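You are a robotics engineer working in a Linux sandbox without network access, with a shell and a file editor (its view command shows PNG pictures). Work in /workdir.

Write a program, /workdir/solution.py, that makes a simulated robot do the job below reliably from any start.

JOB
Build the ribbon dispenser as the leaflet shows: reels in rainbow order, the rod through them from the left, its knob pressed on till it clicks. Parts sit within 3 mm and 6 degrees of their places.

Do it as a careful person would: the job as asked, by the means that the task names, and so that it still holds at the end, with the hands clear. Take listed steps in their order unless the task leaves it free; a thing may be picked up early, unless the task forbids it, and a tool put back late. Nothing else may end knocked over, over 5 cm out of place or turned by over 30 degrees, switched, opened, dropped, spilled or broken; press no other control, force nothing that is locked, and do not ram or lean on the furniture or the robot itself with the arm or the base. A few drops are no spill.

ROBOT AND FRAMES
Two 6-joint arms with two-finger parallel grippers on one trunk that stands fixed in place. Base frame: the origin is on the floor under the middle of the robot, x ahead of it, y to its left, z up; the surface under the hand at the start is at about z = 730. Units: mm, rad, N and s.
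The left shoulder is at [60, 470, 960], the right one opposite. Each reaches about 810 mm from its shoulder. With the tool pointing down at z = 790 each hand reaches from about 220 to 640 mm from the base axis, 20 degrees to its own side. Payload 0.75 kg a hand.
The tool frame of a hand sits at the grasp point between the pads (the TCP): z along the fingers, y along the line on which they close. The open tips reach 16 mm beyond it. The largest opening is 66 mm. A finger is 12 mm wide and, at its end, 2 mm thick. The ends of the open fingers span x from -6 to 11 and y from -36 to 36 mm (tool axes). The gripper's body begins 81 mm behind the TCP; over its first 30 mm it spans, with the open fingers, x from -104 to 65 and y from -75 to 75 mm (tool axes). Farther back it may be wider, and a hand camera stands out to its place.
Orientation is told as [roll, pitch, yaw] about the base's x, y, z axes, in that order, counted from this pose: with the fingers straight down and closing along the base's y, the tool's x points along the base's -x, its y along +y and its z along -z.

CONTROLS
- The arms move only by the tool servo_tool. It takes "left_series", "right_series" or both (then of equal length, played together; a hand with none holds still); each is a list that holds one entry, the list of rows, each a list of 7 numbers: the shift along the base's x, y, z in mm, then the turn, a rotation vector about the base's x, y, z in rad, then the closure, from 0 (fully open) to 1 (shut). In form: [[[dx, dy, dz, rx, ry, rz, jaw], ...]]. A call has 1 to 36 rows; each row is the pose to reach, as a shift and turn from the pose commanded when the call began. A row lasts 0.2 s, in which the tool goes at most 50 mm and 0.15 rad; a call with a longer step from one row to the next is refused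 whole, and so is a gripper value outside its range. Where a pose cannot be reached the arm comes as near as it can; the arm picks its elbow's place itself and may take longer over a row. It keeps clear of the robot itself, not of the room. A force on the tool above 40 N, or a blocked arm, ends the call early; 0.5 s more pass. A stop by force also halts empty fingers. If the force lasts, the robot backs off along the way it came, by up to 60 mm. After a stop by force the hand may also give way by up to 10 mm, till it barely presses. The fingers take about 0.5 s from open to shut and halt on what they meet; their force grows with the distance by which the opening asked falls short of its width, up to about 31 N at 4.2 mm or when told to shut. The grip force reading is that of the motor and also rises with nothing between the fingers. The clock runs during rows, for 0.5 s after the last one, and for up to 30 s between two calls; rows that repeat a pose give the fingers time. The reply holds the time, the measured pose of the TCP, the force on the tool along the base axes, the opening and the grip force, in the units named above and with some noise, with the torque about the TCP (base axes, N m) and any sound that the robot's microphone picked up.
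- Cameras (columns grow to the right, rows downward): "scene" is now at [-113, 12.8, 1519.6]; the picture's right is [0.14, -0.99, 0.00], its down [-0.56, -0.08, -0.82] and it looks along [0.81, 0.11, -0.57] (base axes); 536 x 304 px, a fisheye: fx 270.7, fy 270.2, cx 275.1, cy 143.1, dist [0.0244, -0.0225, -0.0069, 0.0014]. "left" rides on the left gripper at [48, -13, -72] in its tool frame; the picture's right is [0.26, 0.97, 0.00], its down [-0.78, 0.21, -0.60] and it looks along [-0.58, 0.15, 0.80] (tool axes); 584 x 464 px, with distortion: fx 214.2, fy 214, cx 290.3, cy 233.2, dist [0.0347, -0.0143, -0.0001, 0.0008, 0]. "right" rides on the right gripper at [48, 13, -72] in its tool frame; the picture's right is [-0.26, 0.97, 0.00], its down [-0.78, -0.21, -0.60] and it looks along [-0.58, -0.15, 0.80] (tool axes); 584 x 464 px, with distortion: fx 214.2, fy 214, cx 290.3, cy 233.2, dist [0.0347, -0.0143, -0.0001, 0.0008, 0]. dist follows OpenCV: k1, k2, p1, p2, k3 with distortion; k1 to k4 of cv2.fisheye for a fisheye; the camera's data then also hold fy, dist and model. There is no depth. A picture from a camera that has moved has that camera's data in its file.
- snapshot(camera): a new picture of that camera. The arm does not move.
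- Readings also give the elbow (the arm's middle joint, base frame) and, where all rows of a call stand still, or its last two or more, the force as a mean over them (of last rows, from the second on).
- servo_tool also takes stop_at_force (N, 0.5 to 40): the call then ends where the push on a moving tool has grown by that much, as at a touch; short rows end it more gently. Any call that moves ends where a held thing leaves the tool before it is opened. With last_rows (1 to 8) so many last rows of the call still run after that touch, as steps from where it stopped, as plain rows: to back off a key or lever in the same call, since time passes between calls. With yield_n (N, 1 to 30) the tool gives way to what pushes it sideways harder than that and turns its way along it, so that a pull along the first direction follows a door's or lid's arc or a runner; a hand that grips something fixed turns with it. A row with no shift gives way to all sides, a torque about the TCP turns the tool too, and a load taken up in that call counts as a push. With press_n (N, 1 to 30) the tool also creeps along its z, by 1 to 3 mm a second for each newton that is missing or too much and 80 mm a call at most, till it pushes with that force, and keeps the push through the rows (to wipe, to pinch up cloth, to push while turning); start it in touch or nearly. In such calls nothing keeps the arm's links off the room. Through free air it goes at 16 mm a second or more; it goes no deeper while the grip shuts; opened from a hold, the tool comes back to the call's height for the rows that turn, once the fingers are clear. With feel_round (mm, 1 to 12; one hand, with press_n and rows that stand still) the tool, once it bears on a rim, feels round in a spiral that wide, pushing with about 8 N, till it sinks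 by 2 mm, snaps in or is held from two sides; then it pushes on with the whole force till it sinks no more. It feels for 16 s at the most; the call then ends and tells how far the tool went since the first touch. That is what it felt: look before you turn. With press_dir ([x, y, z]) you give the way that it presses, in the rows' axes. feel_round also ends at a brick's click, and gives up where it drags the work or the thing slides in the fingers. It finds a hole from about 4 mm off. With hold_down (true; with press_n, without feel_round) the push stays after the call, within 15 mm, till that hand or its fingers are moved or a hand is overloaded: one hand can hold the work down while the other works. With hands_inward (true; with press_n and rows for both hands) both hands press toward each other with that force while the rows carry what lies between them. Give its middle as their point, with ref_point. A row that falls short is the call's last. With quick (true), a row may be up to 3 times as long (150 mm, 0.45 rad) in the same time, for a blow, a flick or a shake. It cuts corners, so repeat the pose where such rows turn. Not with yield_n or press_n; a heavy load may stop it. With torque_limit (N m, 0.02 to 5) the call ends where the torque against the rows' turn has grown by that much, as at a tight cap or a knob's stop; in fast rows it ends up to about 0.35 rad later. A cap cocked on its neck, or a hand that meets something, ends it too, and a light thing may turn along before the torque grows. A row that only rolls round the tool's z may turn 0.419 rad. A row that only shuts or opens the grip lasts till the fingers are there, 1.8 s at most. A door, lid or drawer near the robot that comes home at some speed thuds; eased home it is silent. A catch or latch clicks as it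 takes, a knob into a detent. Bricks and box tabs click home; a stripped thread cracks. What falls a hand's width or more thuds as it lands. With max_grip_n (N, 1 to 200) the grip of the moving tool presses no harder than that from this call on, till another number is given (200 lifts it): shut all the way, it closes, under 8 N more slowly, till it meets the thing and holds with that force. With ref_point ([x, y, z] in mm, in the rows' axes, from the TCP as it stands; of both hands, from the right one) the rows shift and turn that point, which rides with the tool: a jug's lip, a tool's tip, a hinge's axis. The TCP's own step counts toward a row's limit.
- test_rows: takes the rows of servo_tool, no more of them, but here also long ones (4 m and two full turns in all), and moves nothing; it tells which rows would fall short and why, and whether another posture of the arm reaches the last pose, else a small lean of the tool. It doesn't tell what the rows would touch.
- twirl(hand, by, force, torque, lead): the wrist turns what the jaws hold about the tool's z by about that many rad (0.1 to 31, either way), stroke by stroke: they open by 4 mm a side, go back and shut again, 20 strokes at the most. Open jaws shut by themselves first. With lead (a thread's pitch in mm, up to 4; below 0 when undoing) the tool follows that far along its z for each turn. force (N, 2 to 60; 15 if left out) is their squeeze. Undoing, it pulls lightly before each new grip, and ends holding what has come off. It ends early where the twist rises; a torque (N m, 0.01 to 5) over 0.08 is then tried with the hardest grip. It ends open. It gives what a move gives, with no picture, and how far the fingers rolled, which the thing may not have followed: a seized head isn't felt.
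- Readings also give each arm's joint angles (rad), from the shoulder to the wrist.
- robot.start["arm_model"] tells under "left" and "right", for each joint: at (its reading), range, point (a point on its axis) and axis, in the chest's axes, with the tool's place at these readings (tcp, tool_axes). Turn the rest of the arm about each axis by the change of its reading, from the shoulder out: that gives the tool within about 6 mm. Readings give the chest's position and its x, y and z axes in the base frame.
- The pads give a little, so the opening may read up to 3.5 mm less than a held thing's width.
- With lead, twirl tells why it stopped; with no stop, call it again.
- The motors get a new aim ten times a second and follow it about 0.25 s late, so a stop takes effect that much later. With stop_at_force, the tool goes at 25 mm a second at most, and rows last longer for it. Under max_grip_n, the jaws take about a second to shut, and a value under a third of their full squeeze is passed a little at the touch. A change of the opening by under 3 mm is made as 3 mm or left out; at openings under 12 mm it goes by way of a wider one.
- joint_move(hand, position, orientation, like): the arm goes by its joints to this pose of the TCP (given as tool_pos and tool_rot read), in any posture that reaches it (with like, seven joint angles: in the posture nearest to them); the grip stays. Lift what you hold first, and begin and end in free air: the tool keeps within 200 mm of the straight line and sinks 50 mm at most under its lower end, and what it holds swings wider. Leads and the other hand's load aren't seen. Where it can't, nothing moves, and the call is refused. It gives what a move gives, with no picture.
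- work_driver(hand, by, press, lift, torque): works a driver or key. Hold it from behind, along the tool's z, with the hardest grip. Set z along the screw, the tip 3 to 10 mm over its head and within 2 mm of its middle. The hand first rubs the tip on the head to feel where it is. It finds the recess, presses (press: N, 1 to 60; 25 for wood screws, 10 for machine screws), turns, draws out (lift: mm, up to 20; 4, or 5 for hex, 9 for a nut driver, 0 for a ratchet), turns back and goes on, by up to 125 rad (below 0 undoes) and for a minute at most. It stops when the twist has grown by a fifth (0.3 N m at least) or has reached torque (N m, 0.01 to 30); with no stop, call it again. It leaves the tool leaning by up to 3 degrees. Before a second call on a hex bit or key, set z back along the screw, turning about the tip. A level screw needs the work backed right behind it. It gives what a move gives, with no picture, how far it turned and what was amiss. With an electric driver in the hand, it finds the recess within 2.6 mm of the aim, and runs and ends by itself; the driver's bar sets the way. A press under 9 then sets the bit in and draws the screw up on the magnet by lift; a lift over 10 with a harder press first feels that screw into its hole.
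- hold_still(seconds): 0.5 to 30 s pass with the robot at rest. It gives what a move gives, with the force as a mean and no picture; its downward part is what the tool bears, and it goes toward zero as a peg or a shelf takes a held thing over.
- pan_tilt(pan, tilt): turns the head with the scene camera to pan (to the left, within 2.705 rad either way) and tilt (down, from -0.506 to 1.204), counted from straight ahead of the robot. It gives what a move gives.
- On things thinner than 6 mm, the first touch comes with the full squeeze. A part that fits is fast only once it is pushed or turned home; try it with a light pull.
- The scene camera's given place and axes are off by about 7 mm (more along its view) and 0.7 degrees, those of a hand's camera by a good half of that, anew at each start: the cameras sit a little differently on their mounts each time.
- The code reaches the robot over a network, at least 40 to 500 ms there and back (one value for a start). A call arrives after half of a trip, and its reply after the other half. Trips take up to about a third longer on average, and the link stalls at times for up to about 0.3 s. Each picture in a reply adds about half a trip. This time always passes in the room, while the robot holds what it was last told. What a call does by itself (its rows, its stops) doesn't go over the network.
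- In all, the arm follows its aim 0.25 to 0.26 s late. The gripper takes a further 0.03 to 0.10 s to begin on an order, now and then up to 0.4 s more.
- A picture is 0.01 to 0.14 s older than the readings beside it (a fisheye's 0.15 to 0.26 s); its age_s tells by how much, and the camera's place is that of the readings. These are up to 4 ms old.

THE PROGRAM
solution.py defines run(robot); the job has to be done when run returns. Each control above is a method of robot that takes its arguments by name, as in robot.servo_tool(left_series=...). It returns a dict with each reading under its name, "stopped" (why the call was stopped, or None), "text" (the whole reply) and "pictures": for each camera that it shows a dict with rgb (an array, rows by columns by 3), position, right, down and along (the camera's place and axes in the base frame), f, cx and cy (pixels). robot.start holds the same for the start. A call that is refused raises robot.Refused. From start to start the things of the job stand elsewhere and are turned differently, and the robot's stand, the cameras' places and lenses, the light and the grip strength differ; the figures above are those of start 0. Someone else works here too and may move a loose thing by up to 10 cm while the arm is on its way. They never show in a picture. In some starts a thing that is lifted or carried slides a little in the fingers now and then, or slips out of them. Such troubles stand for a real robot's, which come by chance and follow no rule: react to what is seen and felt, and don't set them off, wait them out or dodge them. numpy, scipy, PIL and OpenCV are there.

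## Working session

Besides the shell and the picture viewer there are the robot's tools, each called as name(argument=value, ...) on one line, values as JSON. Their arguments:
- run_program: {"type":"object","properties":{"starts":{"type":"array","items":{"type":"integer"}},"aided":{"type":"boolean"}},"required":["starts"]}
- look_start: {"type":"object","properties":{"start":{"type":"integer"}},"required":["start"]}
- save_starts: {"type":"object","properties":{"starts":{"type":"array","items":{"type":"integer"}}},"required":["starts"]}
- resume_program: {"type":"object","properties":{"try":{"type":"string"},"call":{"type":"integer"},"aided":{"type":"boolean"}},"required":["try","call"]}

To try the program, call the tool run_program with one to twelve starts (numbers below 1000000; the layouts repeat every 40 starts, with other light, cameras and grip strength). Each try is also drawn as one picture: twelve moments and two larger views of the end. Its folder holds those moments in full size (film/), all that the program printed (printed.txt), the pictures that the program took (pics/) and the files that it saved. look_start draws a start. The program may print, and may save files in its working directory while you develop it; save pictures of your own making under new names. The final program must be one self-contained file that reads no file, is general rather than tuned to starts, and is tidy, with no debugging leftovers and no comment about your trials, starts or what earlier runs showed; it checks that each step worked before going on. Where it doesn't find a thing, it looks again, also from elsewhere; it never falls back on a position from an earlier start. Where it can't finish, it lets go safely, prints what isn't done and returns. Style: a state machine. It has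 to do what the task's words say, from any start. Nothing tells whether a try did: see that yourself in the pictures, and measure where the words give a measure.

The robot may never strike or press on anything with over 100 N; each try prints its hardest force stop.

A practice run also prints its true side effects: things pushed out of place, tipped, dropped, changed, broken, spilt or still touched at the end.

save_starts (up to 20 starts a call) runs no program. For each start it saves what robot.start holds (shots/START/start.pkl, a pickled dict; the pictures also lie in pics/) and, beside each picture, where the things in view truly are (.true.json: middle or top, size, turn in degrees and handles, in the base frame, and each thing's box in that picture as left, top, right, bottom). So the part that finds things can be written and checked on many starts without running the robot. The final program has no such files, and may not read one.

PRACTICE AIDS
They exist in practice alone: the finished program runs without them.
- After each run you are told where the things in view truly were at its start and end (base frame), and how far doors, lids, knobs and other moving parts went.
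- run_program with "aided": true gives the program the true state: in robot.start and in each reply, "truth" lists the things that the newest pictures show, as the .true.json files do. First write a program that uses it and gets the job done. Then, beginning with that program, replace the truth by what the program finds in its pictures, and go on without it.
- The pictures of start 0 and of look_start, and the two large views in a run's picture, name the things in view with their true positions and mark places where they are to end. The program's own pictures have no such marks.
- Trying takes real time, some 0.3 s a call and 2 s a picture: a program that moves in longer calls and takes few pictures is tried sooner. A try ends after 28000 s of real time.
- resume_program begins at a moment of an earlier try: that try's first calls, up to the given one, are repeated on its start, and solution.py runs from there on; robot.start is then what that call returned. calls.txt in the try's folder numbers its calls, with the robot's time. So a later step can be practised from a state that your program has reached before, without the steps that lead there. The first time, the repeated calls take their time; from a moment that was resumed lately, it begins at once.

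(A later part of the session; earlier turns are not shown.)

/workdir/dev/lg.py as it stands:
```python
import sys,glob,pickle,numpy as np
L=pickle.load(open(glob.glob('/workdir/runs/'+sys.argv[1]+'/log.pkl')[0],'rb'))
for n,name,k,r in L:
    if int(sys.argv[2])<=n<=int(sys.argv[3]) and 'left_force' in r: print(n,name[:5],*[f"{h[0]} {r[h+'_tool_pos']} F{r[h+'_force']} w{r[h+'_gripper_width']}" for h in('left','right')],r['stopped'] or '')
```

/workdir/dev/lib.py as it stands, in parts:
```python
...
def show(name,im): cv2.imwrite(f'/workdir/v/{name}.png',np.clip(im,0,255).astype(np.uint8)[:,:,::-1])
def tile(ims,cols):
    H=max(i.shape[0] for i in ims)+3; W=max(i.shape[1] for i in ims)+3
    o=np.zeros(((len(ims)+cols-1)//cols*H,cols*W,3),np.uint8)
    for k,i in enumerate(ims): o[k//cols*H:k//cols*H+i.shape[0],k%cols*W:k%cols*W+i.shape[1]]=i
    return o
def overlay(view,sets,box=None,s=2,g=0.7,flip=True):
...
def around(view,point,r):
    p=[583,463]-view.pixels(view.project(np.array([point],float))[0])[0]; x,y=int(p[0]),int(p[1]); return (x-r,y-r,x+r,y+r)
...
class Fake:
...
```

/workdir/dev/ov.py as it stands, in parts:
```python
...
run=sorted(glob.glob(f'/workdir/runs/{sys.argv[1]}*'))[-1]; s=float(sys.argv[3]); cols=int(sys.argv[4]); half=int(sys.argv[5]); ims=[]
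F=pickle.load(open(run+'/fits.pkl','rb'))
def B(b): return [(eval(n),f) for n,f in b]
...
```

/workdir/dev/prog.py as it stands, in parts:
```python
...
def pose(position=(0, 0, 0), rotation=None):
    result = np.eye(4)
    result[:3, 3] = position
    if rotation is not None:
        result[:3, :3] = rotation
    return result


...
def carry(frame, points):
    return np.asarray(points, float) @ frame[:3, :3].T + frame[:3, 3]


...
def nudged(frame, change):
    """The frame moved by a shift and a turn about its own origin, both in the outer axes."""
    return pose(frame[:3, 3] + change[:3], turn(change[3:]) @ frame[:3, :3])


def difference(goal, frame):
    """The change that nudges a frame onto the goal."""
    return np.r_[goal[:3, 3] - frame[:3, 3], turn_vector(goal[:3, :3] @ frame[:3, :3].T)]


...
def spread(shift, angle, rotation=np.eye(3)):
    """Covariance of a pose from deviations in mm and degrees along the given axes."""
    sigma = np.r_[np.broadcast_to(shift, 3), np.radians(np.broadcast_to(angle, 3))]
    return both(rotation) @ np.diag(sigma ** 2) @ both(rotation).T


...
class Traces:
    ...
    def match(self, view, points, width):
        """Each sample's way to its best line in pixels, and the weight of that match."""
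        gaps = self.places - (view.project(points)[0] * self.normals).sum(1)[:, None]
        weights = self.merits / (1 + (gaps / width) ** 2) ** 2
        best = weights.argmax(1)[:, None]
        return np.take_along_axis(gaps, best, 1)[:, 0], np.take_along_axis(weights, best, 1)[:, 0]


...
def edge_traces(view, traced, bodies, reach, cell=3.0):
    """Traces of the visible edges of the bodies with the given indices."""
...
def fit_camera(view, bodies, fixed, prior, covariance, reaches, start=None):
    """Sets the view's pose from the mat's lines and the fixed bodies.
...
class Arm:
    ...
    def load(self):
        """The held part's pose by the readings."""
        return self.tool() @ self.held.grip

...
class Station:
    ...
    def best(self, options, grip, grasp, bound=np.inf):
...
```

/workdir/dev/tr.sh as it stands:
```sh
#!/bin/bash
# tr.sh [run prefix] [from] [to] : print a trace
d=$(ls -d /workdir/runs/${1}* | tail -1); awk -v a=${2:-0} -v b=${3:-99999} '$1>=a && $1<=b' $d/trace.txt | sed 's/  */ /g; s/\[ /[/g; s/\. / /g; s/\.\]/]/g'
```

```bash
cd /workdir/dev; export OMP_NUM_THREADS=1 OPENBLAS_NUM_THREADS=1; cat > t26.py <<'E'
from lib import *
import re
def B(b): return [(eval(n),f) for n,f in b]
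out=[]
for run in sorted(glob.glob('/workdir/runs/02[89]*'))[int(sys.argv[1])::2]:
    S={}
    for l in open(run+'/trace.txt'):
        m=re.match(r'\s*(\d+)\s+\d+\s+(cam|CAM locate ok) (\S+) (\S+)',l)
        if m: S[int(m[1])]=(float(m[3]),float(m[4]))
    for n,(e,g) in S.items():
        if e>=0.55 and g>=0.35 or (e>0.48 and g>0.45): out.append((run,n,e,g,None)); continue
        if 'start18' in run and n>330 or 'start13' in run and n>297: continue
        v,b,prior,cov=pickle.load(open(f'{run}/views/{n:03d}.pkl','rb')); v.rgb=v.rgb.astype(np.float32); b=B(b)
        p0=v.pose; wide=3*cov+spread(6,1); s0=fit_camera(v,b,[0,1],prior,wide,(2,),p0); best=(s0,v.pose)
        rng=np.random.default_rng(0)
        for a in range(10):
            ch=rng.normal(size=6)*[5,5,3,.01,.01,.01]*(a>0)
            s=fit_camera(v,b,[0,1],prior,wide,(16,11,7,4,2),nudged(prior,ch))
            if s[0]>best[0][0]: best=(s,v.pose)
        d=difference(best[1],p0)
        out.append((run,n,e,g,(s0,best[0],d,best[1])))
        print(run[-8:],n,v.arm,e,g,'->','%.2f %.2f x%.2f'%(*best[0][1:],best[0][0]/s0[0]),d[:3],flush=True)
pickle.dump(out,open(f't26_{sys.argv[1]}.pkl','wb'))
E
(python3 t26.py 0 > t26_0.txt & python3 t26.py 1 > t26_1.txt; wait); cat t26_?.txt | wc -l;  cat t26_?.txt | awk '{x=substr($9,2); if (x>1.08) print}' | grep -v start18
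```

```text
328
8_start9 52 None 0.37 0.24 -> 0.57 0.51 x1.56 [ 3.23 -0.07  0.59]
8_start9 54 None 0.31 0.25 -> 0.49 0.53 x1.63 [ 2.52 -0.32  0.33]
8_start9 56 None 0.3 0.24 -> 0.40 0.49 x1.62 [ 2.19 -0.38  0.13]
_start13 272 None 0.33 0.16 -> 0.65 0.49 x2.33 [-1.41  8.47  2.03]
_start13 277 None 0.29 0.31 -> 0.53 0.53 x1.65 [-0.07  7.03 -0.1 ]
_start13 282 None 0.38 0.34 -> 0.72 0.48 x1.65 [-0.1   6.86  0.1 ]
_start13 287 None 0.31 0.32 -> 0.54 0.54 x1.67 [-0.05  6.39 -0.09]
_start13 290 None 0.18 0.28 -> 0.56 0.47 x1.98 [-1.18  6.89 -0.54]
_start13 293 None 0.24 0.32 -> 0.49 0.26 x1.09 [-0.65  1.96  0.25]
_start13 297 None 0.46 0.29 -> 0.54 0.46 x1.39 [-0.82  6.29  1.01]
```

```bash
cd /workdir/dev; cat t26_?.txt | grep -v start18 | awk '{x=substr($9,2); if (x<=1.08) print $4,$5,$1,$2}' | sort -n | head -50 | column -c 200; echo;  cat t26_?.txt | grep -v start18 | awk '{x=substr($9,2); if (x<=1.08) print $5,$4,$1,$2}' | sort -n | head -40 | column -c 200; echo; grep start18 t26_?.txt | awk '{print $2,$4,$5,$7,$8,$9}' | column -c 200; ./tr.sh 029_start13 235 275 | grep -v -e colour | sed 's/ sd \[.*//' | cut -c1-150
```

```text
235 528 move r 38 at [-73.8 -253 255.8] err [-1.4 0.6 1 -0.3 -0.1 0.1] F [4 2 1]
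237 536 move l 36 at [-88.1 371.8 72.3] err [0.7 -0.6 0.4 -0.2 0.1 0.1] F [0 0 2]
238 536 cam 0.57 0.46 [0.2 0.2 0.2 -0 0 -0.1] 0.3s
238 536 fit ROD 99 0.80 [0.1 0.2 -0 0.2 -0 0 ]
239 539 move l 8 at [-94.4 355.4 25.4] err [0.4 -0.1 0.1 0 0.2 0.3] F [-2 1 3]
240 539 cam 0.48 0.38 [0 0.3 0.2 0.1 0.1 -0 ] 0.1s
240 539 fit ROD 75 0.76 [-0.2 0.1 0 -0 -0 -0 ]
241 541 jaw l 0 20.8
242 541 cam 0.47 0.36 [0.4 0.2 0.1 0 0.1 -0.1] 0.1s
242 541 fit ROD 57 0.71 [0.6 -0 0.2 -0 0 -0.3]
243 544 move l 7 at [-93.1 353.3 61.3] err [1.4 -0.8 0.5 -0 -0.2 -0.1] F [2 -2 -3]
243 544 STATE review_grip rod
244 544 cam 0.49 0.49 [0.7 0.1 0.1 -0 0.1 -0.1] 0.1s
244 544 fit ROD 62 0.62 [0.1 0 -0.3 -0.2 0.1 -0.6]
244 544 fit ROD 64 0.63 [0.3 -0 -0.6 -0.2 0.1 -0.6]
244 544 STATE thread_rod rod
245 550 move l 25 at [-5.1 280.9 50.8] err [0.6 -2 0.7 -0.2 -0.3 -0.2] F [-1 0 2]
246 550 cam 0.44 0.44 [-0.6 0 -0.4 -0.1 0 -0.1] 0.1s
246 550 fit BASE 26 0.65 [0 -0 0 0 -0 -0]
246 550 fit ROD 75 0.82 [0 0 -0.3 -0 -0.1 -0.1]
246 550 fit ROD 73 0.82 [0.1 -0 -0.6 -0 -0.1 -0.1]
246 550 STATE push_rod rod
247 552 move l 4 at [-5.5 269.3 49.8] err [-1.5 -0.3 -1.2 0.6 0.1 -0 ] F [-2 2 3]
247 552 aim short 0.5 beside 4.5 trim [1.1 0 1 -0.5 0 -0 ]
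248 554 move l 4 at [-3.9 271 50.9] err [-0.4 0.4 -0.4 0.2 -0 0 ] F [-2 2 2]
248 554 aim short 2.1 beside 1.3 trim [1.3 0 1.4 -0.6 0 -0.1]
249 556 move l 4 at [-3.6 270.1 51.9] err [-0 -0.9 0.4 0.1 -0.1 -0.2] F [-3 3 1]
249 556 aim short 1.1 beside 0.6 trim [1.3 0 1.1 -0.7 0 0.1]
250 557 move l 5 at [-3.5 255.4 51.5] err [-1.2 1 -1 0.6 0.1 -0.1] F [-2 3 1]
250 557 aim short 1.1 beside 0.3 trim [1.3 0 1.1 -0.6 0 0.1]
251 559 move l 5 at [-3.3 240.3 53.7] err [-0.9 -0.2 1.2 0.3 0 -0 ] F [-1 2 1]
251 559 aim short -0.2 beside 3.4 trim [1.1 0 -0.2 -0.4 0 0 ]
252 561 move l 5 at [-4.4 224.9 51 ] err [-1.7 0.6 -0.2 0.1 0.1 0.1] F [-1 3 2]
252 561 aim short 0.6 beside 0.5 trim [1.5 0 0.1 -0.2 0 -0 ]
253 563 move l 5 at [-3.4 207.8 50.7] err [-1.2 -0.4 -0.9 0 0.1 -0 ] F [-2 3 1]
253 563 aim short -0.4 beside 0.3 trim [1.3 0 0.6 -0.1 0 -0 ]
254 565 move l 5 at [-2.4 192.5 51.1] err [-0 0.4 -1.1 0 0.1 -0 ] F [-3 5 1]
254 565 aim short 0.4 beside 1.2 trim [0.6 0 0.9 -0.1 0 0 ]
255 567 move l 5 at [-3.3 175.8 50.7] err [-0.2 -0.1 -1.8 0 0.1 -0.2] F [-3 4 1]
255 567 aim short -0.1 beside 0.8 trim [0.4 0 1.4 -0 0 0.1]
256 569 move l 5 at [-3.1 159.8 51.3] err [0.3 0.1 -1.8 0 0.1 -0.2] F [-2 4 2]
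256 569 aim short 0.1 beside 0.5 trim [-0 0 1.7 -0 0 0.2]
257 570 move l 5 at [-3.2 144.5 52.9] err [0.7 0.9 -0.5 0.1 0.1 -0.5] F [-2 5 0]
257 570 aim short 0.9 beside 0.8 trim [-0.4 0 1 -0.1 0 0.3]
258 572 move l 5 at [-5.4 126.5 52.1] err [-1.2 -1 -0.7 0.3 -0.1 -0.2] F [-3 4 1]
258 572 aim short -0.9 beside 1.1 trim [0.6 0 0.8 -0.2 0 0.2]
259 574 move l 4 at [-3.1 115.8 52.3] err [0.1 -0.1 -0.3 0.3 -0 0.1] F [-3 4 1]
259 574 aim short -0.1 beside 1.9 trim [0.2 0 0.6 -0.3 0 0 ]
260 576 move l 4 at [-5 116.3 50.4] err [-1.4 0.3 -1.9 0.2 0.1 -0.1] F [-1 4 1]
260 576 aim short 0.4 beside 1.8 trim [0.9 0 1.4 -0.2 0 0 ]
261 577 move l 4 at [-4.1 115.9 52.2] err [-1.2 -0 -1 0.3 0.1 0.2] F [-2 5 1]
261 577 aim short -0.0 beside 0.4 trim [1.1 0 1.2 -0.3 0 -0.1]
262 579 move l 4 at [-0.2 107.1 50.9] err [2.5 4.6 -2.1 1 0.3 0.2] F [-4 9 5]
262 579 aim short 4.8 beside 5.2 trim [1.1 0 1.2 -0.3 0 -0.1]
263 581 move l 7 at [-1.8 115.6 50.8] err [0.9 -0.4 -2.2 0.4 0.1 0 ] F [-3 3 1]
263 581 aim short -0.3 beside 2.3 trim [-0.1 0 1.8 -0.3 0 -0.1]
264 583 move l 4 at [-4.4 116.8 51 ] err [-0.5 0.8 -2.6 0.1 0.1 0 ] F [-4 4 1]
264 583 aim short 0.8 beside 0.7 trim [0.3 0 2.3 -0.2 0 -0 ]
265 585 move l 5 at [-1.5 106.7 50.5] err [2 5 -3.6 0.7 0.3 0.2] F [-4 9 1]
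265 585 aim short 5.1 beside 4.0 trim [0.3 0 2.3 -0.2 0 -0 ]
266 587 move l 6 at [1.8 98.6 49.2] err [5.3 10.1 -5 1.2 0.3 0.5] F [-4 12 3]
266 587 aim short 10.3 beside 9.3 trim [0.3 0 2.3 -0.2 0 -0 ]
267 589 move l 4 at [2 98.1 49.6] err [5.6 9.7 -4.6 1.1 0.3 0.5] F [-2 7 -1]
267 589 aim short 9.9 beside 9.1 trim [0.3 0 2.3 -0.2 0 -0 ]
268 590 move l 4 at [3.7 96 53.1] err [7.2 7.5 -1 1.1 -0.2 0.1] F [-4 10 0]
268 590 aim short 7.7 beside 7.8 trim [0.3 0 2.3 -0.2 0 -0 ]
268 590 STATE release rod
270 593 jaw l 38 37.8
271 596 move l 9 at [-13.8 113.8 95.3] err [-0.9 -0.1 -1.4 0.1 -0.2 0.1] F [3 -6 -2]
271 596 STATE check rod
272 596 cam 0.33 0.16 [-2 -1 -2.1 -0 -0.1 0.3] 0.1s
272 596 fit ROD 8 0.19 [1 0.5 0.2 0.2 0 -0.4]
272 596 PRINT the rod is not seen where it was left
272 596 PRINT the rod has to be done again
272 596 STATE recover rod
273 598 STATE find rod
275 609 move l 48 at [-69.6 559.4 256 ] err [0.8 -0.1 2 0 -0.4 -0.1] F [4 -1 -1]bash: column: command not found
bash: column: command not found
bash: column: command not found
```

```bash
cd /workdir/dev; cat t26_?.txt | grep -v start18 | awk '{x=substr($9,2); if (x<=1.08) print $4,$5,$1,$2}' | sort -n | head -48 | paste - - - - - -; echo;  cat t26_?.txt | grep -v start18 | awk '{x=substr($9,2); if (x<=1.08) print $4,$5,$1,$2}' | sort -n -k2 | head -48 | paste - - - - - -; echo; grep start18 t26_?.txt | awk '{print $2,$4,$5,$7,$8,$9}' | paste - - - - -
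```

```text
0.29 0.49 _start39 61	0.31 0.5 _start27 102	0.32 0.41 9_start6 59	0.32 0.43 _start15 216	0.32 0.46 _start11 246	0.32 0.52 _start27 104
0.33 0.39 9_start6 57	0.33 0.48 _start39 103	0.33 0.59 9_start4 36	0.34 0.41 _start39 20	0.34 0.42 8_start9 20	0.34 0.49 _start39 59
0.34 0.5 _start10 56	0.34 0.59 8_start3 36	0.34 0.63 _start11 38	0.35 0.49 8_start3 46	0.35 0.49 _start11 44	0.35 0.5 8_start9 42
0.35 0.57 8_start3 60	0.36 0.45 9_start1 228	0.36 0.48 _start39 101	0.36 0.53 8_start3 79	0.36 0.53 _start15 57	0.36 0.55 _start11 80
0.36 0.58 9_start4 38	0.36 0.62 _start11 36	0.37 0.4 9_start6 323	0.37 0.47 _start11 105	0.37 0.49 _start10 54	0.37 0.5 9_start5 216
0.37 0.51 9_start1 79	0.37 0.51 9_start4 78	0.37 0.51 9_start4 80	0.37 0.53 8_start3 81	0.37 0.54 _start15 59	0.37 0.54 _start23 60
0.37 0.58 _start11 82	0.37 0.65 _start23 37	0.38 0.32 9_start1 224	0.38 0.43 9_start4 252	0.38 0.44 9_start6 61	0.38 0.45 9_start4 280
0.38 0.46 9_start6 6	0.38 0.49 9_start6 79	0.38 0.56 _start15 35	0.38 0.59 _start13 79	0.38 0.6 8_start3 38	0.38 0.63 _start23 79

0.45 0.2 8_start9 10	0.46 0.28 _start13 295	0.47 0.28 9_start4 274	0.42 0.29 9_start4 229	0.43 0.3 _start39 244	0.49 0.3 9_start4 227
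0.4 0.31 8_start3 229	0.41 0.31 _start39 246	0.42 0.31 _start15 210	0.49 0.31 8_start3 227	0.38 0.32 9_start1 224	0.4 0.32 _start15 212
0.41 0.32 _start11 242	0.44 0.32 9_start1 222	0.43 0.33 9_start4 276	0.45 0.33 9_start4 256	0.48 0.33 _start11 240	0.45 0.35 8_start9 220
0.42 0.36 _start10 223	0.42 0.36 _start13 109	0.47 0.36 8_start2 246	0.47 0.36 _start13 242	0.5 0.36 9_start6 240	0.42 0.37 9_start4 254
0.47 0.37 _start10 221	0.47 0.37 _start15 208	0.54 0.37 _start39 242	0.46 0.38 8_start2 248	0.46 0.38 _start27 298	0.47 0.38 _start27 238
0.48 0.38 _start13 240	0.49 0.38 _start27 296	0.52 0.38 _start15 292	0.54 0.38 _start15 51	0.33 0.39 9_start6 57	0.41 0.39 _start39 250
0.42 0.39 _start27 113	0.46 0.39 9_start6 242	0.51 0.39 _start15 47	0.52 0.39 9_start1 220	0.52 0.39 _start27 236	0.53 0.39 8_start9 218
0.37 0.4 9_start6 323	0.39 0.4 9_start4 91	0.51 0.4 9_start6 115	0.52 0.4 9_start4 225	0.32 0.41 9_start6 59	0.34 0.41 _start39 20

10 0.48 0.24 0.56 0.44 x1.45	21 0.45 0.52 0.45 0.52 x1.00	23 0.35 0.31 0.63 0.54 x1.81	27 0.28 0.3 0.64 0.60 x2.09	32 0.23 0.29 0.67 0.58 x2.30
34 0.17 0.32 0.62 0.67 x2.72	39 0.33 0.28 0.61 0.53 x2.05	41 0.11 0.32 0.59 0.68 x2.96	43 0.08 0.29 0.44 0.64 x3.05	45 0.09 0.28 0.45 0.66 x3.26
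47 0.08 0.29 0.49 0.69 x3.30	49 0.24 0.29 0.59 0.57 x2.25	51 0.23 0.29 0.56 0.56 x2.33	56 0.24 0.3 0.61 0.56 x2.27	64 0.45 0.5 0.45 0.50 x1.00
83 0.17 0.31 0.57 0.67 x2.69	85 0.15 0.28 0.44 0.61 x2.68	87 0.14 0.29 0.43 0.62 x2.73	89 0.15 0.3 0.51 0.67 x2.68	91 0.15 0.29 0.63 0.57 x2.96
93 0.19 0.27 0.62 0.55 x2.69	96 0.17 0.29 0.62 0.53 x2.77	99 0.16 0.28 0.60 0.55 x2.82	101 0.15 0.29 0.60 0.56 x2.91	103 0.21 0.29 0.61 0.53 x2.51
108 0.17 0.28 0.60 0.53 x2.71	111 0.16 0.3 0.61 0.55 x2.81	113 0.16 0.29 0.60 0.55 x2.88	115 0.22 0.28 0.61 0.54 x2.56	118 0.18 0.27 0.59 0.52 x2.66
121 0.17 0.29 0.60 0.54 x2.76	123 0.17 0.29 0.61 0.55 x2.79	125 0.2 0.26 0.60 0.52 x2.67	128 0.19 0.28 0.59 0.52 x2.63	131 0.18 0.28 0.59 0.54 x2.60
133 0.19 0.27 0.58 0.55 x2.63	149 0.61 0.34 0.62 0.33 x1.01	270 0.42 0.31 0.66 0.50 x1.60	272 0.35 0.29 0.52 0.42 x1.48	274 0.37 0.29 0.51 0.44 x1.44
276 0.41 0.32 0.51 0.54 x1.48	278 0.26 0.37 0.40 0.52 x1.57	302 0.39 0.4 0.68 0.61 x1.72	318 0.16 0.27 0.53 0.68 x2.84	328 0.21 0.3 0.54 0.68 x2.22
```

```bash
cd /workdir/dev; for r in ../runs/02[6-9]*; do echo -n "${r##*/}: "; awk '/STATE/{if(s=="push_rod"||s=="set_knob")printf " || "; s=$4} (s=="push_rod"||s=="set_knob") && $3=="aim"{printf "%s ",$5}' $r/trace.txt; echo; done
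```

```text
026_start0: 
027_start0: 
028_start2: -0.1 1.1 1.2 1.6 2.2 1.3 0.4 1.2 1.2 1.3 0.2 1.2 1.6 1.5 3.1 1.7 1.9  || 0.7 -0.8 -0.9 0.3 1.2  || 
028_start3: 0.3 1.1 0.8 0.9 1.2 1.2 1.5 0.8 0.6 0.5 0.8 0.9 1.0 1.1 1.0 -0.8  || 0.3 0.1  || 
028_start9: -0.1 0.1 0.3 0.4 -0.4 -0.2 1.5 0.1 0.8 0.4 -0.1 -0.2 0.2 -0.1 -0.1 -0.1 -0.1 0.4 0.4  || -0.5 -0.5 6.6 -0.7 0.8 -0.9 -0.9 -1.6  || 
029_start1: 0.6 0.2 1.3 0.4 0.7 1.2 1.4 1.1 0.7 1.7 0.6 0.2 0.9 0.5 0.0 1.2 1.6  || -0.2 0.0  || 
029_start10: 0.5 1.3 -0.2 0.5 0.6 0.2 1.7 0.8 1.2 1.6 0.2 0.7 2.2 1.5 0.5 1.6  || 0.7 5.6 0.4 0.1 0.9  || 
029_start11: 0.3 0.7 0.1 1.0 0.3 1.0 0.7 0.7 0.4 0.9 0.4 1.3 0.7 1.8 1.7  || 0.8 -0.4 1.1  || 
029_start13: 0.5 2.1 1.1 1.1 -0.2 0.6 -0.4 0.4 -0.1 0.1 0.9 -0.9 -0.1 0.4 -0.0 4.8 -0.3 0.8 5.1 10.3 9.9 7.7  || 
029_start15: 0.4 1.2 1.1 1.1 0.1 0.9 -0.5 0.7 1.4 1.1 -0.1 0.3 1.3 0.0 0.8 0.3 0.0  || 0.0 1.4 -0.6 -0.7 -0.3  || 
029_start18: 0.4 0.3 0.4 0.6 0.8 1.1 0.8 -0.1 1.2 1.5 0.0 0.6 0.3 0.7 1.5 0.8 0.6 0.0 -1.5 -1.2  || 
029_start23: 
029_start27: 7.2 6.8 6.7 5.4 11.9 7.3 7.0 6.8 6.3 12.1 7.6 8.5 8.2 7.5 10.9 6.6 7.1 6.0 6.6 9.8 6.4 5.4 7.0 6.9 9.0 6.4 6.7 6.7 6.9 8.4 13.5  || 10.3 9.4 9.1 8.3 11.2 7.7 8.5 7.7 9.1 2.3 2.5 2.3 3.2 2.2 1.4 2.2 0.9 1.1 0.8 1.2 0.8 1.4 0.2 1.2 0.3  || -0.2 -0.3  || 
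029_start39: 1.0 2.0 0.8 1.7 1.2 1.5 1.3 2.4 2.4 2.8 3.1 1.4 3.2 2.2 3.2 3.8 2.8 2.7  || -0.4 0.5 0.3  || 
029_start4: 0.3 1.0 1.3 0.2 6.5 0.7 0.7 0.2 4.7 1.0 0.8 5.6 -0.1 0.7 5.2 9.3  || 0.3 1.5 0.4 1.1 0.3 0.8 1.3 2.0 1.4 0.3 0.0 1.2 1.2 1.6 2.2 0.4 -1.5 -0.9  || -0.0 6.1 0.3 0.1 0.2 5.9 1.3 0.1 4.5 0.4 0.6 0.6 1.3 6.6 -0.3 -0.3  || 
029_start5: 0.8 -0.2 0.1 0.7 1.0 1.9 1.2 2.3 1.3 0.5 0.9 0.5 0.5 1.6 1.6  || 1.1 1.2 1.5 1.1  || 
029_start6: 1.1 0.9 0.8 1.9 1.6 1.2 1.2 0.8 0.3 1.2 0.7 1.3 1.4 2.2 2.1  || 0.3 -0.2 1.5  || 
```

```bash
cd /workdir/dev; ./tr.sh 029_start27 232 252 | grep -v -e colour | sed 's/ sd \[.*//' | cut -c1-150; python3 lg.py 029_start27 243 246; echo; ./tr.sh 029_start4 216 253 | grep -v -e colour | sed 's/ sd \[.*//' | cut -c1-150
```

```text
232 528 move r 38 at [-121 -258.8 254.1] err [-0.7 -0.2 0.6 -0.2 -0.3 0.1] F [3 1 1]
233 536 move l 34 at [-90.2 373.2 70.9] err [-1.4 0.8 -1 0.2 0.3 -0.1] F [-3 2 2]
234 536 cam 0.58 0.49 [0.1 -0.2 0.2 0.1 0 -0 ] 0.3s
234 536 fit ROD 94 0.76 [0 0.3 -0 0.2 -0 0 ]
235 539 move l 7 at [-95.3 356.8 24.9] err [-0.4 1.2 -0.4 -0.1 0.3 -0.1] F [-3 3 1]
236 539 cam 0.52 0.39 [-0.2 0.5 0.4 -0 0 0 ] 0.1s
236 539 fit ROD 63 0.68 [-0.1 0.1 0 -0.1 0 -0 ]
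237 541 jaw l 0 20.5
238 541 cam 0.47 0.38 [0.4 -0.1 0.3 0.1 0.1 -0.2] 0.1s
238 541 fit ROD 53 0.69 [-0.6 -0.2 0.1 -0.1 -0 0.8]
239 544 move l 7 at [-95.4 356.3 60.6] err [0.4 0.8 1 0 0 0.2] F [1 0 -3]
239 544 STATE review_grip rod
240 544 cam 0.52 0.54 [0.4 -0.1 -0.1 -0 0.1 -0.1] 0.2s
240 544 fit ROD 65 0.66 [0.2 -0.2 -0.4 0 0.3 0 ]
240 544 fit ROD 64 0.67 [0.5 -0.3 -0.8 0 0.3 0 ]
240 544 STATE thread_rod rod
241 551 move l 27 at [-5.5 291.8 44.6] err [-0.7 0.2 -1 0.1 0.3 -0.1] F [1 -1 1]
242 551 cam 0.50 0.47 [-0.1 0.4 0 0.1 0 0 ] 0.4s
242 551 fit BASE 29 0.67 [0 -0 0.1 0.1 -0.1 0 ]
242 551 fit ROD 76 0.83 [0.1 0 -0.1 0 0 0 ]
242 551 fit ROD 77 0.83 [0.2 0 -0.4 0 0.1 0 ]
242 551 STATE push_rod rod
243 554 move l 8 at [-5.6 276.8 46.6] err [-0.7 0.1 -0.6 0.2 -0.1 -0.2] F [-2 3 1]
243 554 aim short 7.2 beside 10.3 trim [0 0 0 0 0 0]
244 556 move l 6 at [-6 276.4 46.7] err [-1.1 -0.3 -0.5 0.2 0.1 -0 ] F [-3 2 2]
244 556 aim short 6.8 beside 10.3 trim [0 0 0 0 0 0]
245 558 move l 6 at [-6.6 276.4 46.3] err [-1.7 -0.3 -0.9 0.3 0.1 -0.3] F [-3 3 2]
245 558 aim short 6.7 beside 10.8 trim [0 0 0 0 0 0]
246 560 move l 6 at [-6.6 275 46.1] err [-1.7 -1.7 -1.1 0 0.1 -0.5] F [-3 4 2]
246 560 aim short 5.4 beside 10.2 trim [0 0 0 0 0 0]
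247 563 move l 7 at [-1.4 264.2 45.1] err [3.1 11.4 -4.8 1.3 0.6 0.7] F [-3 10 1]
247 563 aim short 11.9 beside 10.9 trim [0 0 0 0 0 0]
248 565 move l 6 at [-5.3 277 46.8] err [-0.4 0.3 -0.4 0.3 0 -0.1] F [-2 3 0]
248 565 aim short 7.3 beside 10.4 trim [0 0 0 0 0 0]
249 567 move l 6 at [-5.6 276.6 46.8] err [-0.7 -0.1 -0.4 0.3 -0.2 -0.1] F [-2 3 2]
249 567 aim short 7.0 beside 10.3 trim [0 0 0 0 0 0]
250 569 move l 6 at [-5.7 276.5 46.8] err [-0.8 -0.2 -0.5 0.1 0.2 0 ] F [-2 3 2]
250 569 aim short 6.8 beside 9.7 trim [0 0 0 0 0 0]
251 571 move l 6 at [-5.7 275.9 47.7] err [-0.8 -0.8 0.5 -0 -0.1 -0.4] F [-3 1 1]
251 571 aim short 6.3 beside 8.5 trim [0 0 0 0 0 0]
252 573 move l 7 at [-1.1 264.3 44.5] err [3.4 11.6 -5.5 1.5 0.3 0.6] F [-2 6 1]
252 573 aim short 12.1 beside 12.0 trim [0 0 0 0 0 0]
243 servo l [442.1, 123.7, 783.6] F[-2.3, 2.8, 0.8] w20.5 r [329.3, -410.4, 990.8] F[3.3, 0.5, 0.4] w65.8 
244 servo l [441.7, 123.5, 783.6] F[-2.6, 1.7, 1.7] w20.5 r [329.3, -410.4, 990.8] F[4.2, 0.9, -0.1] w65.8 
245 servo l [441.4, 123.0, 784.0] F[-2.6, 2.8, 2.1] w20.5 r [329.3, -410.4, 990.8] F[3.5, 0.3, -0.8] w65.8 
246 servo l [441.4, 121.7, 783.7] F[-2.9, 3.7, 1.9] w20.5 r [329.3, -410.4, 990.8] F[3.0, -0.4, -0.5] w65.8 

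216 546 move r 9 at [1.2 -46 98.6] err [2 -0.2 1.2 -0 0 -0.1] F [1 0 -3]
216 546 STATE check purple reel
217 546 cam 0.65 0.52 [0 0.1 -0.1 0 -0.1 -0 ] 0.2s
217 546 fit REELS["purple"] 80 0.56 [-0 -0.8 0.1 0.7 0 -0 ]
217 546 STATE choose purple reel
217 546 STATE inspect purple reel
218 553 move r 19 at [-40.2 -31.3 125.2] err [0.3 -0.3 0.3 0.2 -0.1 0.2] F [2 2 -2]
219 553 cam 0.62 0.56 [-0.1 0.2 0 -0 -0 -0.1] 0.2s
220 557 move r 12 at [-53.1 59.5 115.3] err [0.5 0.5 -0.2 0.3 0.3 -0.1] F [-3 -5 1]
221 557 cam 0.64 0.53 [-0.3 0.2 -0.2 0 -0.1 -0 ] 0.2s
221 557 fit BASE 483 0.77 [-0.1 -0 -0.1 0.1 -0 -0 ]
221 557 fit CHEEK 98 0.71 [-0.7 -0.5 0.5 -0.2 0.5 0 ]
221 557 fit CHEEK 120 0.68 [0.2 0.5 0.5 0.4 -0.3 0.3]
221 557 fit REELS["red"] 79 0.63 [-0.5 0.3 -0.5 -1 0 -0.5]
221 557 fit REELS["orange"] 55 0.52 [-0.5 -0.1 -0.1 0.6 -0 -0.2]
221 557 fit REELS["yellow"] 76 0.49 [-0.6 0.3 0.5 -0.1 0 -0.1]
221 557 fit REELS["green"] 62 0.64 [-0.4 0.5 -0 -0.4 0 -0.2]
221 557 fit REELS["blue"] 64 0.68 [-0.2 0.1 0 -0.8 -0 -0.3]
221 557 fit REELS["purple"] 72 0.55 [-0.2 0 0.6 -0.3 -0 0.3]
221 557 STATE choose purple reel
221 557 STATE prepare rod
221 557 plan left 0.6 take [-1 -3 -9] cam [-0 9 -3] leave [1 -3 -9] cam [0 9 -3] [-0.4 83 43.6] tcp [0 9.3 8.4] 0.2s
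221 557 STATE take rod
223 570 move r 42 at [-70.1 -310.6 253.8] err [-0.2 1.3 0 0.1 0.2 -0.1] F [3 1 1]
224 578 move l 35 at [-88.1 372.1 71.5] err [0.7 -0.3 -0.4 -0 0 -0.1] F [-1 -1 3]
225 578 cam 0.52 0.40 [0.3 0.3 0.3 0.1 -0.1 -0 ] 0.1s
225 578 fit ROD 97 0.75 [-0 0.2 -0.1 0.2 -0 0 ]
226 581 move l 7 at [-94.8 356.4 25.6] err [0.2 0.9 0.3 0.2 0.1 0.1] F [-2 1 3]
227 581 cam 0.49 0.30 [-0.4 0.1 0.2 0.1 -0 0 ] 0.1s
227 581 fit ROD 74 0.74 [-0.3 0.1 0 -0.1 -0 0.1]
228 583 jaw l 0 20.4
229 583 cam 0.42 0.29 [0.3 -0.1 0 0.1 0.1 -0.1] 0.1s
229 583 fit ROD 65 0.79 [0.2 -0.1 0.2 -0 0 -0.1]
230 587 move l 7 at [-95 356 59.4] err [-0.2 -0.4 -0.4 -0.1 0.2 -0.1] F [0 -1 -2]
230 587 STATE review_grip rod
231 587 cam 0.41 0.44 [0.5 -0.2 -0.1 -0 0 -0.1] 0.1s
231 587 fit ROD 67 0.67 [-0 0 -0.1 -0 0.1 -0 ]
231 587 fit ROD 68 0.68 [0 0 -0.1 -0 0.2 -0.1]
231 587 STATE thread_rod rod
232 591 move l 12 at [-2 281.6 50.4] err [-0.9 -0.4 -1 0.1 0.2 -0 ] F [-1 1 2]
233 591 cam 0.39 0.45 [0 0.1 0.2 0 -0 0.1] 0.2s
233 591 fit BASE 29 0.62 [0 0 -0 -0 0 -0]
233 591 fit ROD 73 0.74 [0.1 -0 -0.2 -0 -0.1 -0 ]
233 591 fit ROD 75 0.75 [0.3 -0.1 -0.5 -0 -0 -0 ]
233 591 STATE push_rod rod
234 594 move l 4 at [-1.5 271.5 50.5] err [-0.7 0.3 -0.4 -0 -0 -0.2] F [-2 2 1]
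234 594 aim short 0.3 beside 1.6 trim [0.5 0 0.2 0 0 0.1]
235 596 move l 4 at [0.4 272.2 49.8] err [0.8 1 -1.3 -0.1 0.1 0 ] F [-3 2 1]
235 596 aim short 1.0 beside 2.0 trim [-0.3 0 0.9 0.1 0 0 ]
236 597 move l 4 at [-1.5 272.5 50.7] err [-0.4 1.3 -1.1 -0 0.2 -0 ] F [-2 2 1]
236 597 aim short 1.3 beside 0.8 trim [0.2 0 1 0 0 0 ]
237 599 move l 4 at [-0.1 271.4 52 ] err [0.6 0.2 0.1 0.2 0 0 ] F [-3 2 1]
237 599 aim short 0.2 beside 1.0 trim [-0.3 0 0.4 -0.1 0 0 ]
238 601 move l 4 at [1.3 264 49.4] err [2.4 6.5 -1.8 0.4 0.1 0 ] F [-2 6 2]
238 601 aim short 6.5 beside 3.5 trim [-0.3 0 0.4 -0.1 0 0 ]
239 604 move l 6 at [-1.3 271.9 51.4] err [-0.2 0.7 0.1 -0.2 -0.1 -0.1] F [-3 2 1]
239 604 aim short 0.7 beside 1.4 trim [0 0 0.1 0.1 0 0 ]
240 606 move l 4 at [-1.3 271.9 50.9] err [-0.5 0.7 -0.1 0.2 0.1 -0.3] F [-3 2 1]
240 606 aim short 0.7 beside 1.5 trim [0.4 0 0.1 -0.1 0 0.2]
241 607 move l 4 at [-1.4 271.4 50.8] err [-1 0.1 -0.2 0.1 -0 -0 ] F [-3 3 1]
241 607 aim short 0.2 beside 0.4 trim [0.7 0 0.2 -0.1 0 0.1]
242 609 move l 4 at [1.5 262.2 49 ] err [1.6 4.6 -2 0.3 -0.1 -0.5] F [-4 5 3]
242 609 aim short 4.7 beside 2.7 trim [0.7 0 0.2 -0.1 0 0.1]
243 612 move l 7 at [0.3 272.2 48.7] err [0.4 1 -0.3 -0 0 0.1] F [-3 1 1]
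243 612 aim short 1.0 beside 1.9 trim [0 0 0.2 -0 0 -0 ]
244 614 move l 4 at [-1.3 272 48.2] err [-0.6 0.8 -0.9 -0.1 0.2 0 ] F [-2 2 1]
244 614 aim short 0.8 beside 0.7 trim [0.4 0 0.6 0 0 -0 ]
245 616 move l 5 at [1.4 262.4 48 ] err [1.9 5.5 -1.6 0.4 0.1 -0.5] F [-4 5 2]
245 616 aim short 5.6 beside 2.5 trim [0.4 0 0.6 0 0 -0 ]
246 618 move l 7 at [-1.5 271.1 52.6] err [-1.1 -0.1 -1 0.2 -0.1 -0.1] F [-2 2 1]
246 618 aim short -0.1 beside 1.3 trim [0.8 0 0.9 -0.1 0 0 ]
247 620 move l 4 at [-0.3 272 52.5] err [-0.3 0.7 -1.2 -0.1 0.2 0 ] F [-2 2 1]
247 620 aim short 0.7 beside 0.6 trim [0.5 0 1.1 0 0 -0 ]
248 622 move l 5 at [2.5 262.1 53.1] err [2.8 5.1 -0.9 0.5 -0 -0.5] F [-4 6 1]
248 622 aim short 5.2 beside 2.2 trim [0.5 0 1.1 0 0 -0 ]
249 625 move l 6 at [4.1 252 49.5] err [4.4 9.3 -2.5 0.6 0.2 0.6] F [-3 6 1]
249 625 aim short 9.3 beside 7.7 trim [0.5 0 1.1 0 0 -0 ]
249 625 PRINT the rod has met a reel
249 625 STATE recover rod
250 627 STATE withdraw rod
251 629 move l 7 at [0.3 281.6 50.5] err [1.3 -0.2 -0.7 0.2 -0 0.1] F [2 -2 -2]
251 629 STATE review_grip rod
252 629 cam 0.38 0.43 [-0.1 0.1 -0 0 -0 0 ] 0.1s
252 629 fit ROD 43 0.44 [0.2 0.2 0.1 -0.1 -0.1 -0.2]
252 629 fit ROD 83 0.76 [-0 -0 -1.7 0 -10.2 0.2]
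252 629 STATE set_down rod
253 633 move l 10 at [-94.8 354.4 49.8] err [-0.2 0.4 0.4 0 0 -0 ] F [2 -1 -3]
```

```bash
cd /workdir/dev; export OMP_NUM_THREADS=1 OPENBLAS_NUM_THREADS=1; cat > t27.py <<'E'
from lib import *
run='/workdir/runs/'+sys.argv[1]; ims=[]
F=pickle.load(open(run+'/fits.pkl','rb'))
def B(b): return [(eval(n),f) for n,f in b]
for n in map(int,sys.argv[2:]):
    v,b,prior,cov=pickle.load(open(f'{run}/views/{n:03d}.pkl','rb')); v.rgb=v.rgb.astype(np.float32)
    f=[f for f in F if f[1]=='ROD' and f[2][0][0]==n][-1]; _,bb,car=f[2][0]; fr=car@f[6][0]; b=B([('ROD',fr)]+bb)
    ch=[i for i,x in enumerate(b) if x[0] is CHEEK]
    print(n,v.pose[:3,3],carry(fr,-176*Y),[b[i][1][:3,3] for i in ch])
    box=around(v,(0,85,40),40)
    ims+=[overlay(v,[],box,6,.75),overlay(v,[edge_traces(v,[0]+ch+[1,2],b,2,2.0)],box,6,.75)]
show('a',tile(ims,2))
E
python3 t27.py 029_start4 233 252
python3 - <<'E'
from lib import *
L=pickle.load(open('/workdir/runs/029_start27/log.pkl','rb'))
for n,name,k,r in L:
    if n in(239,241,243,247,271): print(n,r['left_joint angles'])
print(Fake(27).start['arm_model']['left']['range'])
E
```

```text
233 [-18.48 349.88 103.96] [ 0.16 95.87 43.13] [array([ -0.87, -76.41,   4.64]), array([-0.43, 77.08,  4.29])]
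252 [-16.91 349.48 103.84] [-2.88 98.65 74.33] [array([ -0.87, -76.41,   4.64]), array([-0.43, 77.08,  4.29])]
239 [0.557, 0.421, 0.0, 2.004, 0.56, 0.71, -1.388]
241 [0.75, 0.56, 0.0, 1.897, -0.639, 0.152, -0.284]
243 [0.773, 0.574, 0.0, 1.868, -0.674, 0.15, -0.236]
247 [0.784, 0.602, 0.0, 1.819, -0.609, 0.162, -0.284]
271 [0.77, 0.578, 0.0, 1.861, -0.628, 0.152, -0.284]
[[-3.05433, 3.05433], [-1.81514, 1.22173], [0.0, 0.0], [0.03491, 3.10669], [-3.05433, 3.05433], [-1.8326, 2.19911], [-3.05433, 3.05433]]
```

View /workdir/v/a.png

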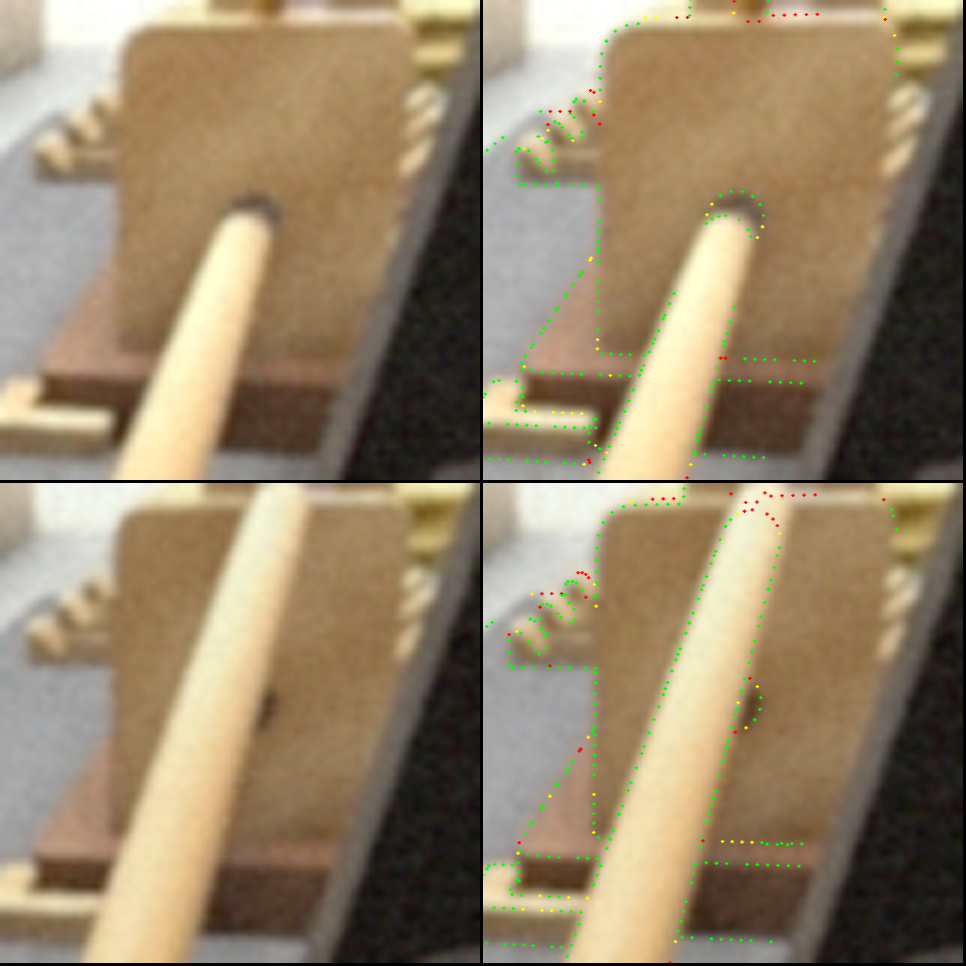

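```bash
cd /workdir/dev; python3 lg.py 029_start10 274 290;  ./tr.sh 029_start10 274 300 | grep -v -e colour | sed 's/ sd \[.*//' | cut -c1-250; python3 - <<'E'
import pickle
L=pickle.load(open('/workdir/runs/029_start10/log.pkl','rb'))
for n,name,k,r in L:
    if n==282: print(r['text'])
E
```

```text
274 servo l [554.9, 76.1, 789.7] F[3.6, -2.0, -1.7] w0.0 r [543.6, -150.8, 783.0] F[-5.1, -3.2, 0.6] w20.6 
275 servo l [552.2, 72.5, 789.9] F[0.4, 4.6, -1.7] w0.0 r [543.7, -150.5, 783.1] F[-0.6, -4.8, -2.1] w20.6 
276 servo l [552.5, 73.2, 790.2] F[-0.4, 7.0, -3.2] w0.0 r [544.6, -150.0, 783.8] F[-0.5, -8.4, -1.7] w20.6 
277 servo l [553.2, 73.2, 789.9] F[5.8, 8.3, -3.3] w0.0 r [544.9, -149.7, 784.8] F[-3.3, -12.6, -1.1] w20.6 
278 servo l [552.3, 73.5, 789.9] F[1.8, 12.8, -1.5] w0.0 r [544.7, -149.6, 784.6] F[-0.3, -12.7, -0.2] w20.6 
279 servo l [552.4, 73.7, 789.7] F[0.0, 13.4, -1.6] w0.0 r [544.5, -149.3, 784.6] F[0.8, -13.2, -2.5] w20.6 
280 servo l [553.0, 73.2, 790.3] F[4.1, 13.3, -2.2] w0.0 r [544.4, -149.6, 784.4] F[1.7, -13.9, -1.8] w20.6 
281 servo l [552.4, 73.5, 789.6] F[1.8, 15.4, -2.5] w0.0 r [544.6, -149.3, 784.5] F[2.3, -15.4, -1.5] w20.6 
282 servo l [553.5, 74.3, 789.6] F[-0.4, 1.3, 0.8] w0.0 r [545.7, -148.2, 785.4] F[2.0, 0.8, 0.0] w20.6 stopped in row 5 (right hand): the arm was blocked; the commanded pose is now the measured one
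283 servo l [553.7, 74.1, 790.1] F[1.3, -0.5, 1.3] w0.0 r [545.7, -148.6, 784.9] F[2.9, 1.0, -1.1] w20.6 
284 servo l [544.3, 98.2, 816.2] F[4.0, -2.5, -3.0] w0.0 r [545.7, -148.6, 784.9] F[2.0, 0.4, -1.1] w20.6 
285 servo l [543.8, 117.9, 812.5] F[4.6, -2.1, -2.9] w0.0 r [545.7, -148.6, 784.9] F[2.6, 1.4, -0.8] w20.6 
286 joint l [543.8, 117.8, 812.4] F[0.6, -0.1, -1.0] w0.0 r [545.7, -148.6, 784.9] F[2.1, 1.3, -0.2] w20.6 
287 servo l [372.1, 361.5, 983.3] F[3.7, -1.3, -0.7] w0.0 r [545.7, -148.6, 784.9] F[2.2, 0.7, 0.0] w20.6 
288 servo l [331.1, 410.1, 990.0] F[3.4, -1.5, 0.6] w0.0 r [545.7, -148.6, 784.9] F[1.4, 0.3, -0.5] w20.6 
289 servo l [331.1, 410.1, 990.0] F[1.6, -1.6, 0.2] w0.0 r [547.2, -153.0, 783.4] F[-0.6, 0.8, 3.4] w20.6 
290 servo l [331.1, 410.1, 990.0] F[3.2, -1.1, 0.5] w0.0 r [545.8, -153.3, 782.0] F[-1.0, -0.6, 2.3] w20.6 
274 679 move r 4 at [-2.2 -103.9 52.5] err [0.9 -0.8 0.4 -0.3 -0.2 0.1] F [-5 -3 1]
274 679 aim short 0.9 beside 1.1 trim [-0.6 0 -0.1 0.2 0 -0.1]
274 679 STATE press_knob knob
275 680 force 4 [array([-0.9, -0.9, -0.4]), array([-0 , 0.2, 0.1])]
276 682 force 8 [array([-0.2, -0.7, 0.5]), array([0.1, 0.6, 0.1])]
277 684 force 11 [array([0.2, -0.5, 0.4]), array([1.1, 1.4, 1.8])]
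278 685 force 13 [array([-0.1, 0.6, -0.3]), array([0.6, 1.3, 1.1])]
279 687 force 15 [array([-0.1, 0.7, -0.4]), array([0.6, 1.4, 1.1])]
280 689 force 17 [array([0.5, 0.3, 0.2]), array([0.6, 1.3, 1.1])]
281 690 force 19 [array([-0.9, -0.1, -0.5]), array([1 , 1.3, 1.2])]
282 692 STOPPED stopped in row 5 (right hand): the arm was blocked; the commanded pose is now the measured one
282 692 PRINT stopped in row 5 (right hand): the arm was blocked; the commanded pose is now the measured one
282 692 STATE recover knob
284 696 move l 8 at [-10.2 143.4 76.7] err [-0.7 -0.8 -3.4 -0.1 0 0.3] F [4 -2 -3]
284 696 STATE withdraw knob
284 696 STATE tug_knob knob
285 698 move l 5 at [-11.9 162.2 72.3] err [-1.7 -1.2 -4.4 -0.1 0.2 -0.2] F [5 -2 -3]
288 710 move l 47 at [-217.4 463 253.7] err [1.1 -0.3 0.3 0 -0.4 0.2] F [3 -2 1]
289 712 press r err [1.4 -4.4 -2.2 -0.3 0.1 -0.3] want [0 -3 0] F [-1 1 3]
289 712 tug [1.3 -4.3 -2.1]
291 715 move r 3 at [-1.6 -101.7 52.7] err [-1.1 -0.4 -1.3 -0.3 0.3 0 ] F [-3 -1 0]
293 718 move r 2 at [-2 -101.7 52.6] err [-1.5 -0.4 -1.4 -0.4 0.3 0.2] F [-3 -1 0]
294 720 STATE release knob
296 723 jaw r 38 37.6
297 725 move r 9 at [-14.2 -126.1 91.1] err [-0.8 -0 -3.6 -0.4 -0 0.1] F [4 2 -3]
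297 725 STATE check knob
298 725 cam 0.73 0.57 [-0.2 -0.2 0.3 -0 -0.1 0 ] 0.1s
298 725 fit KNOB 34 0.75 [0.9 -1.1 -1 0.2 -0 0.6]
298 725 STATE choose knob
298 725 STATE inspect knob
300 734 move r 30 at [-64.4 -32.1 104.5] err [0.1 -0.6 0.6 0.3 -0.2 0 ] F [-1 -2 1]
t: 692.1
left_tool_pos: [553.5, 74.3, 789.6]
left_tool_rot: [-0.329, 0.695, 1.4]
left_force: [-0.4, 1.3, 0.8]
left_ft_torque: [-0.03, -0.01, 0.02]
left_gripper_width: 0.0
left_finger_force: 22.6
left_joint angles: [0.532, 0.901, 0.0, 1.251, 0.951, 0.59, 1.342]
left_elbow: [294.0, 332.0, 1100.0]
right_tool_pos: [545.7, -148.2, 785.4]
right_tool_rot: [0.311, 0.461, -1.318]
right_force: [2.0, 0.8, 0.0]
right_ft_torque: [-0.01, 0.06, 0.07]
right_gripper_width: 20.6
right_finger_force: 32.8
right_joint angles: [0.464, 0.792, 0.0, 1.391, 0.635, 0.63, 1.396]
right_elbow: [287.9, -354.9, 1127.9]
left joints allow a turn about the tool's z of: [4.363, -1.745]
right joints allow a turn about the tool's z of: [1.571, -4.363]
chest position: [-0.0, 0.0, 959.9]
chest axes: [[1.0, 0.0, 0.0], [0.0, 1.0, 0.0], [0.0, 0.0, 1.0]]
head pan, tilt: [0.276, 1.201]
stops so far: 1
stopped in row 5 (right hand): the arm was blocked; the commanded pose is now the measured one
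```

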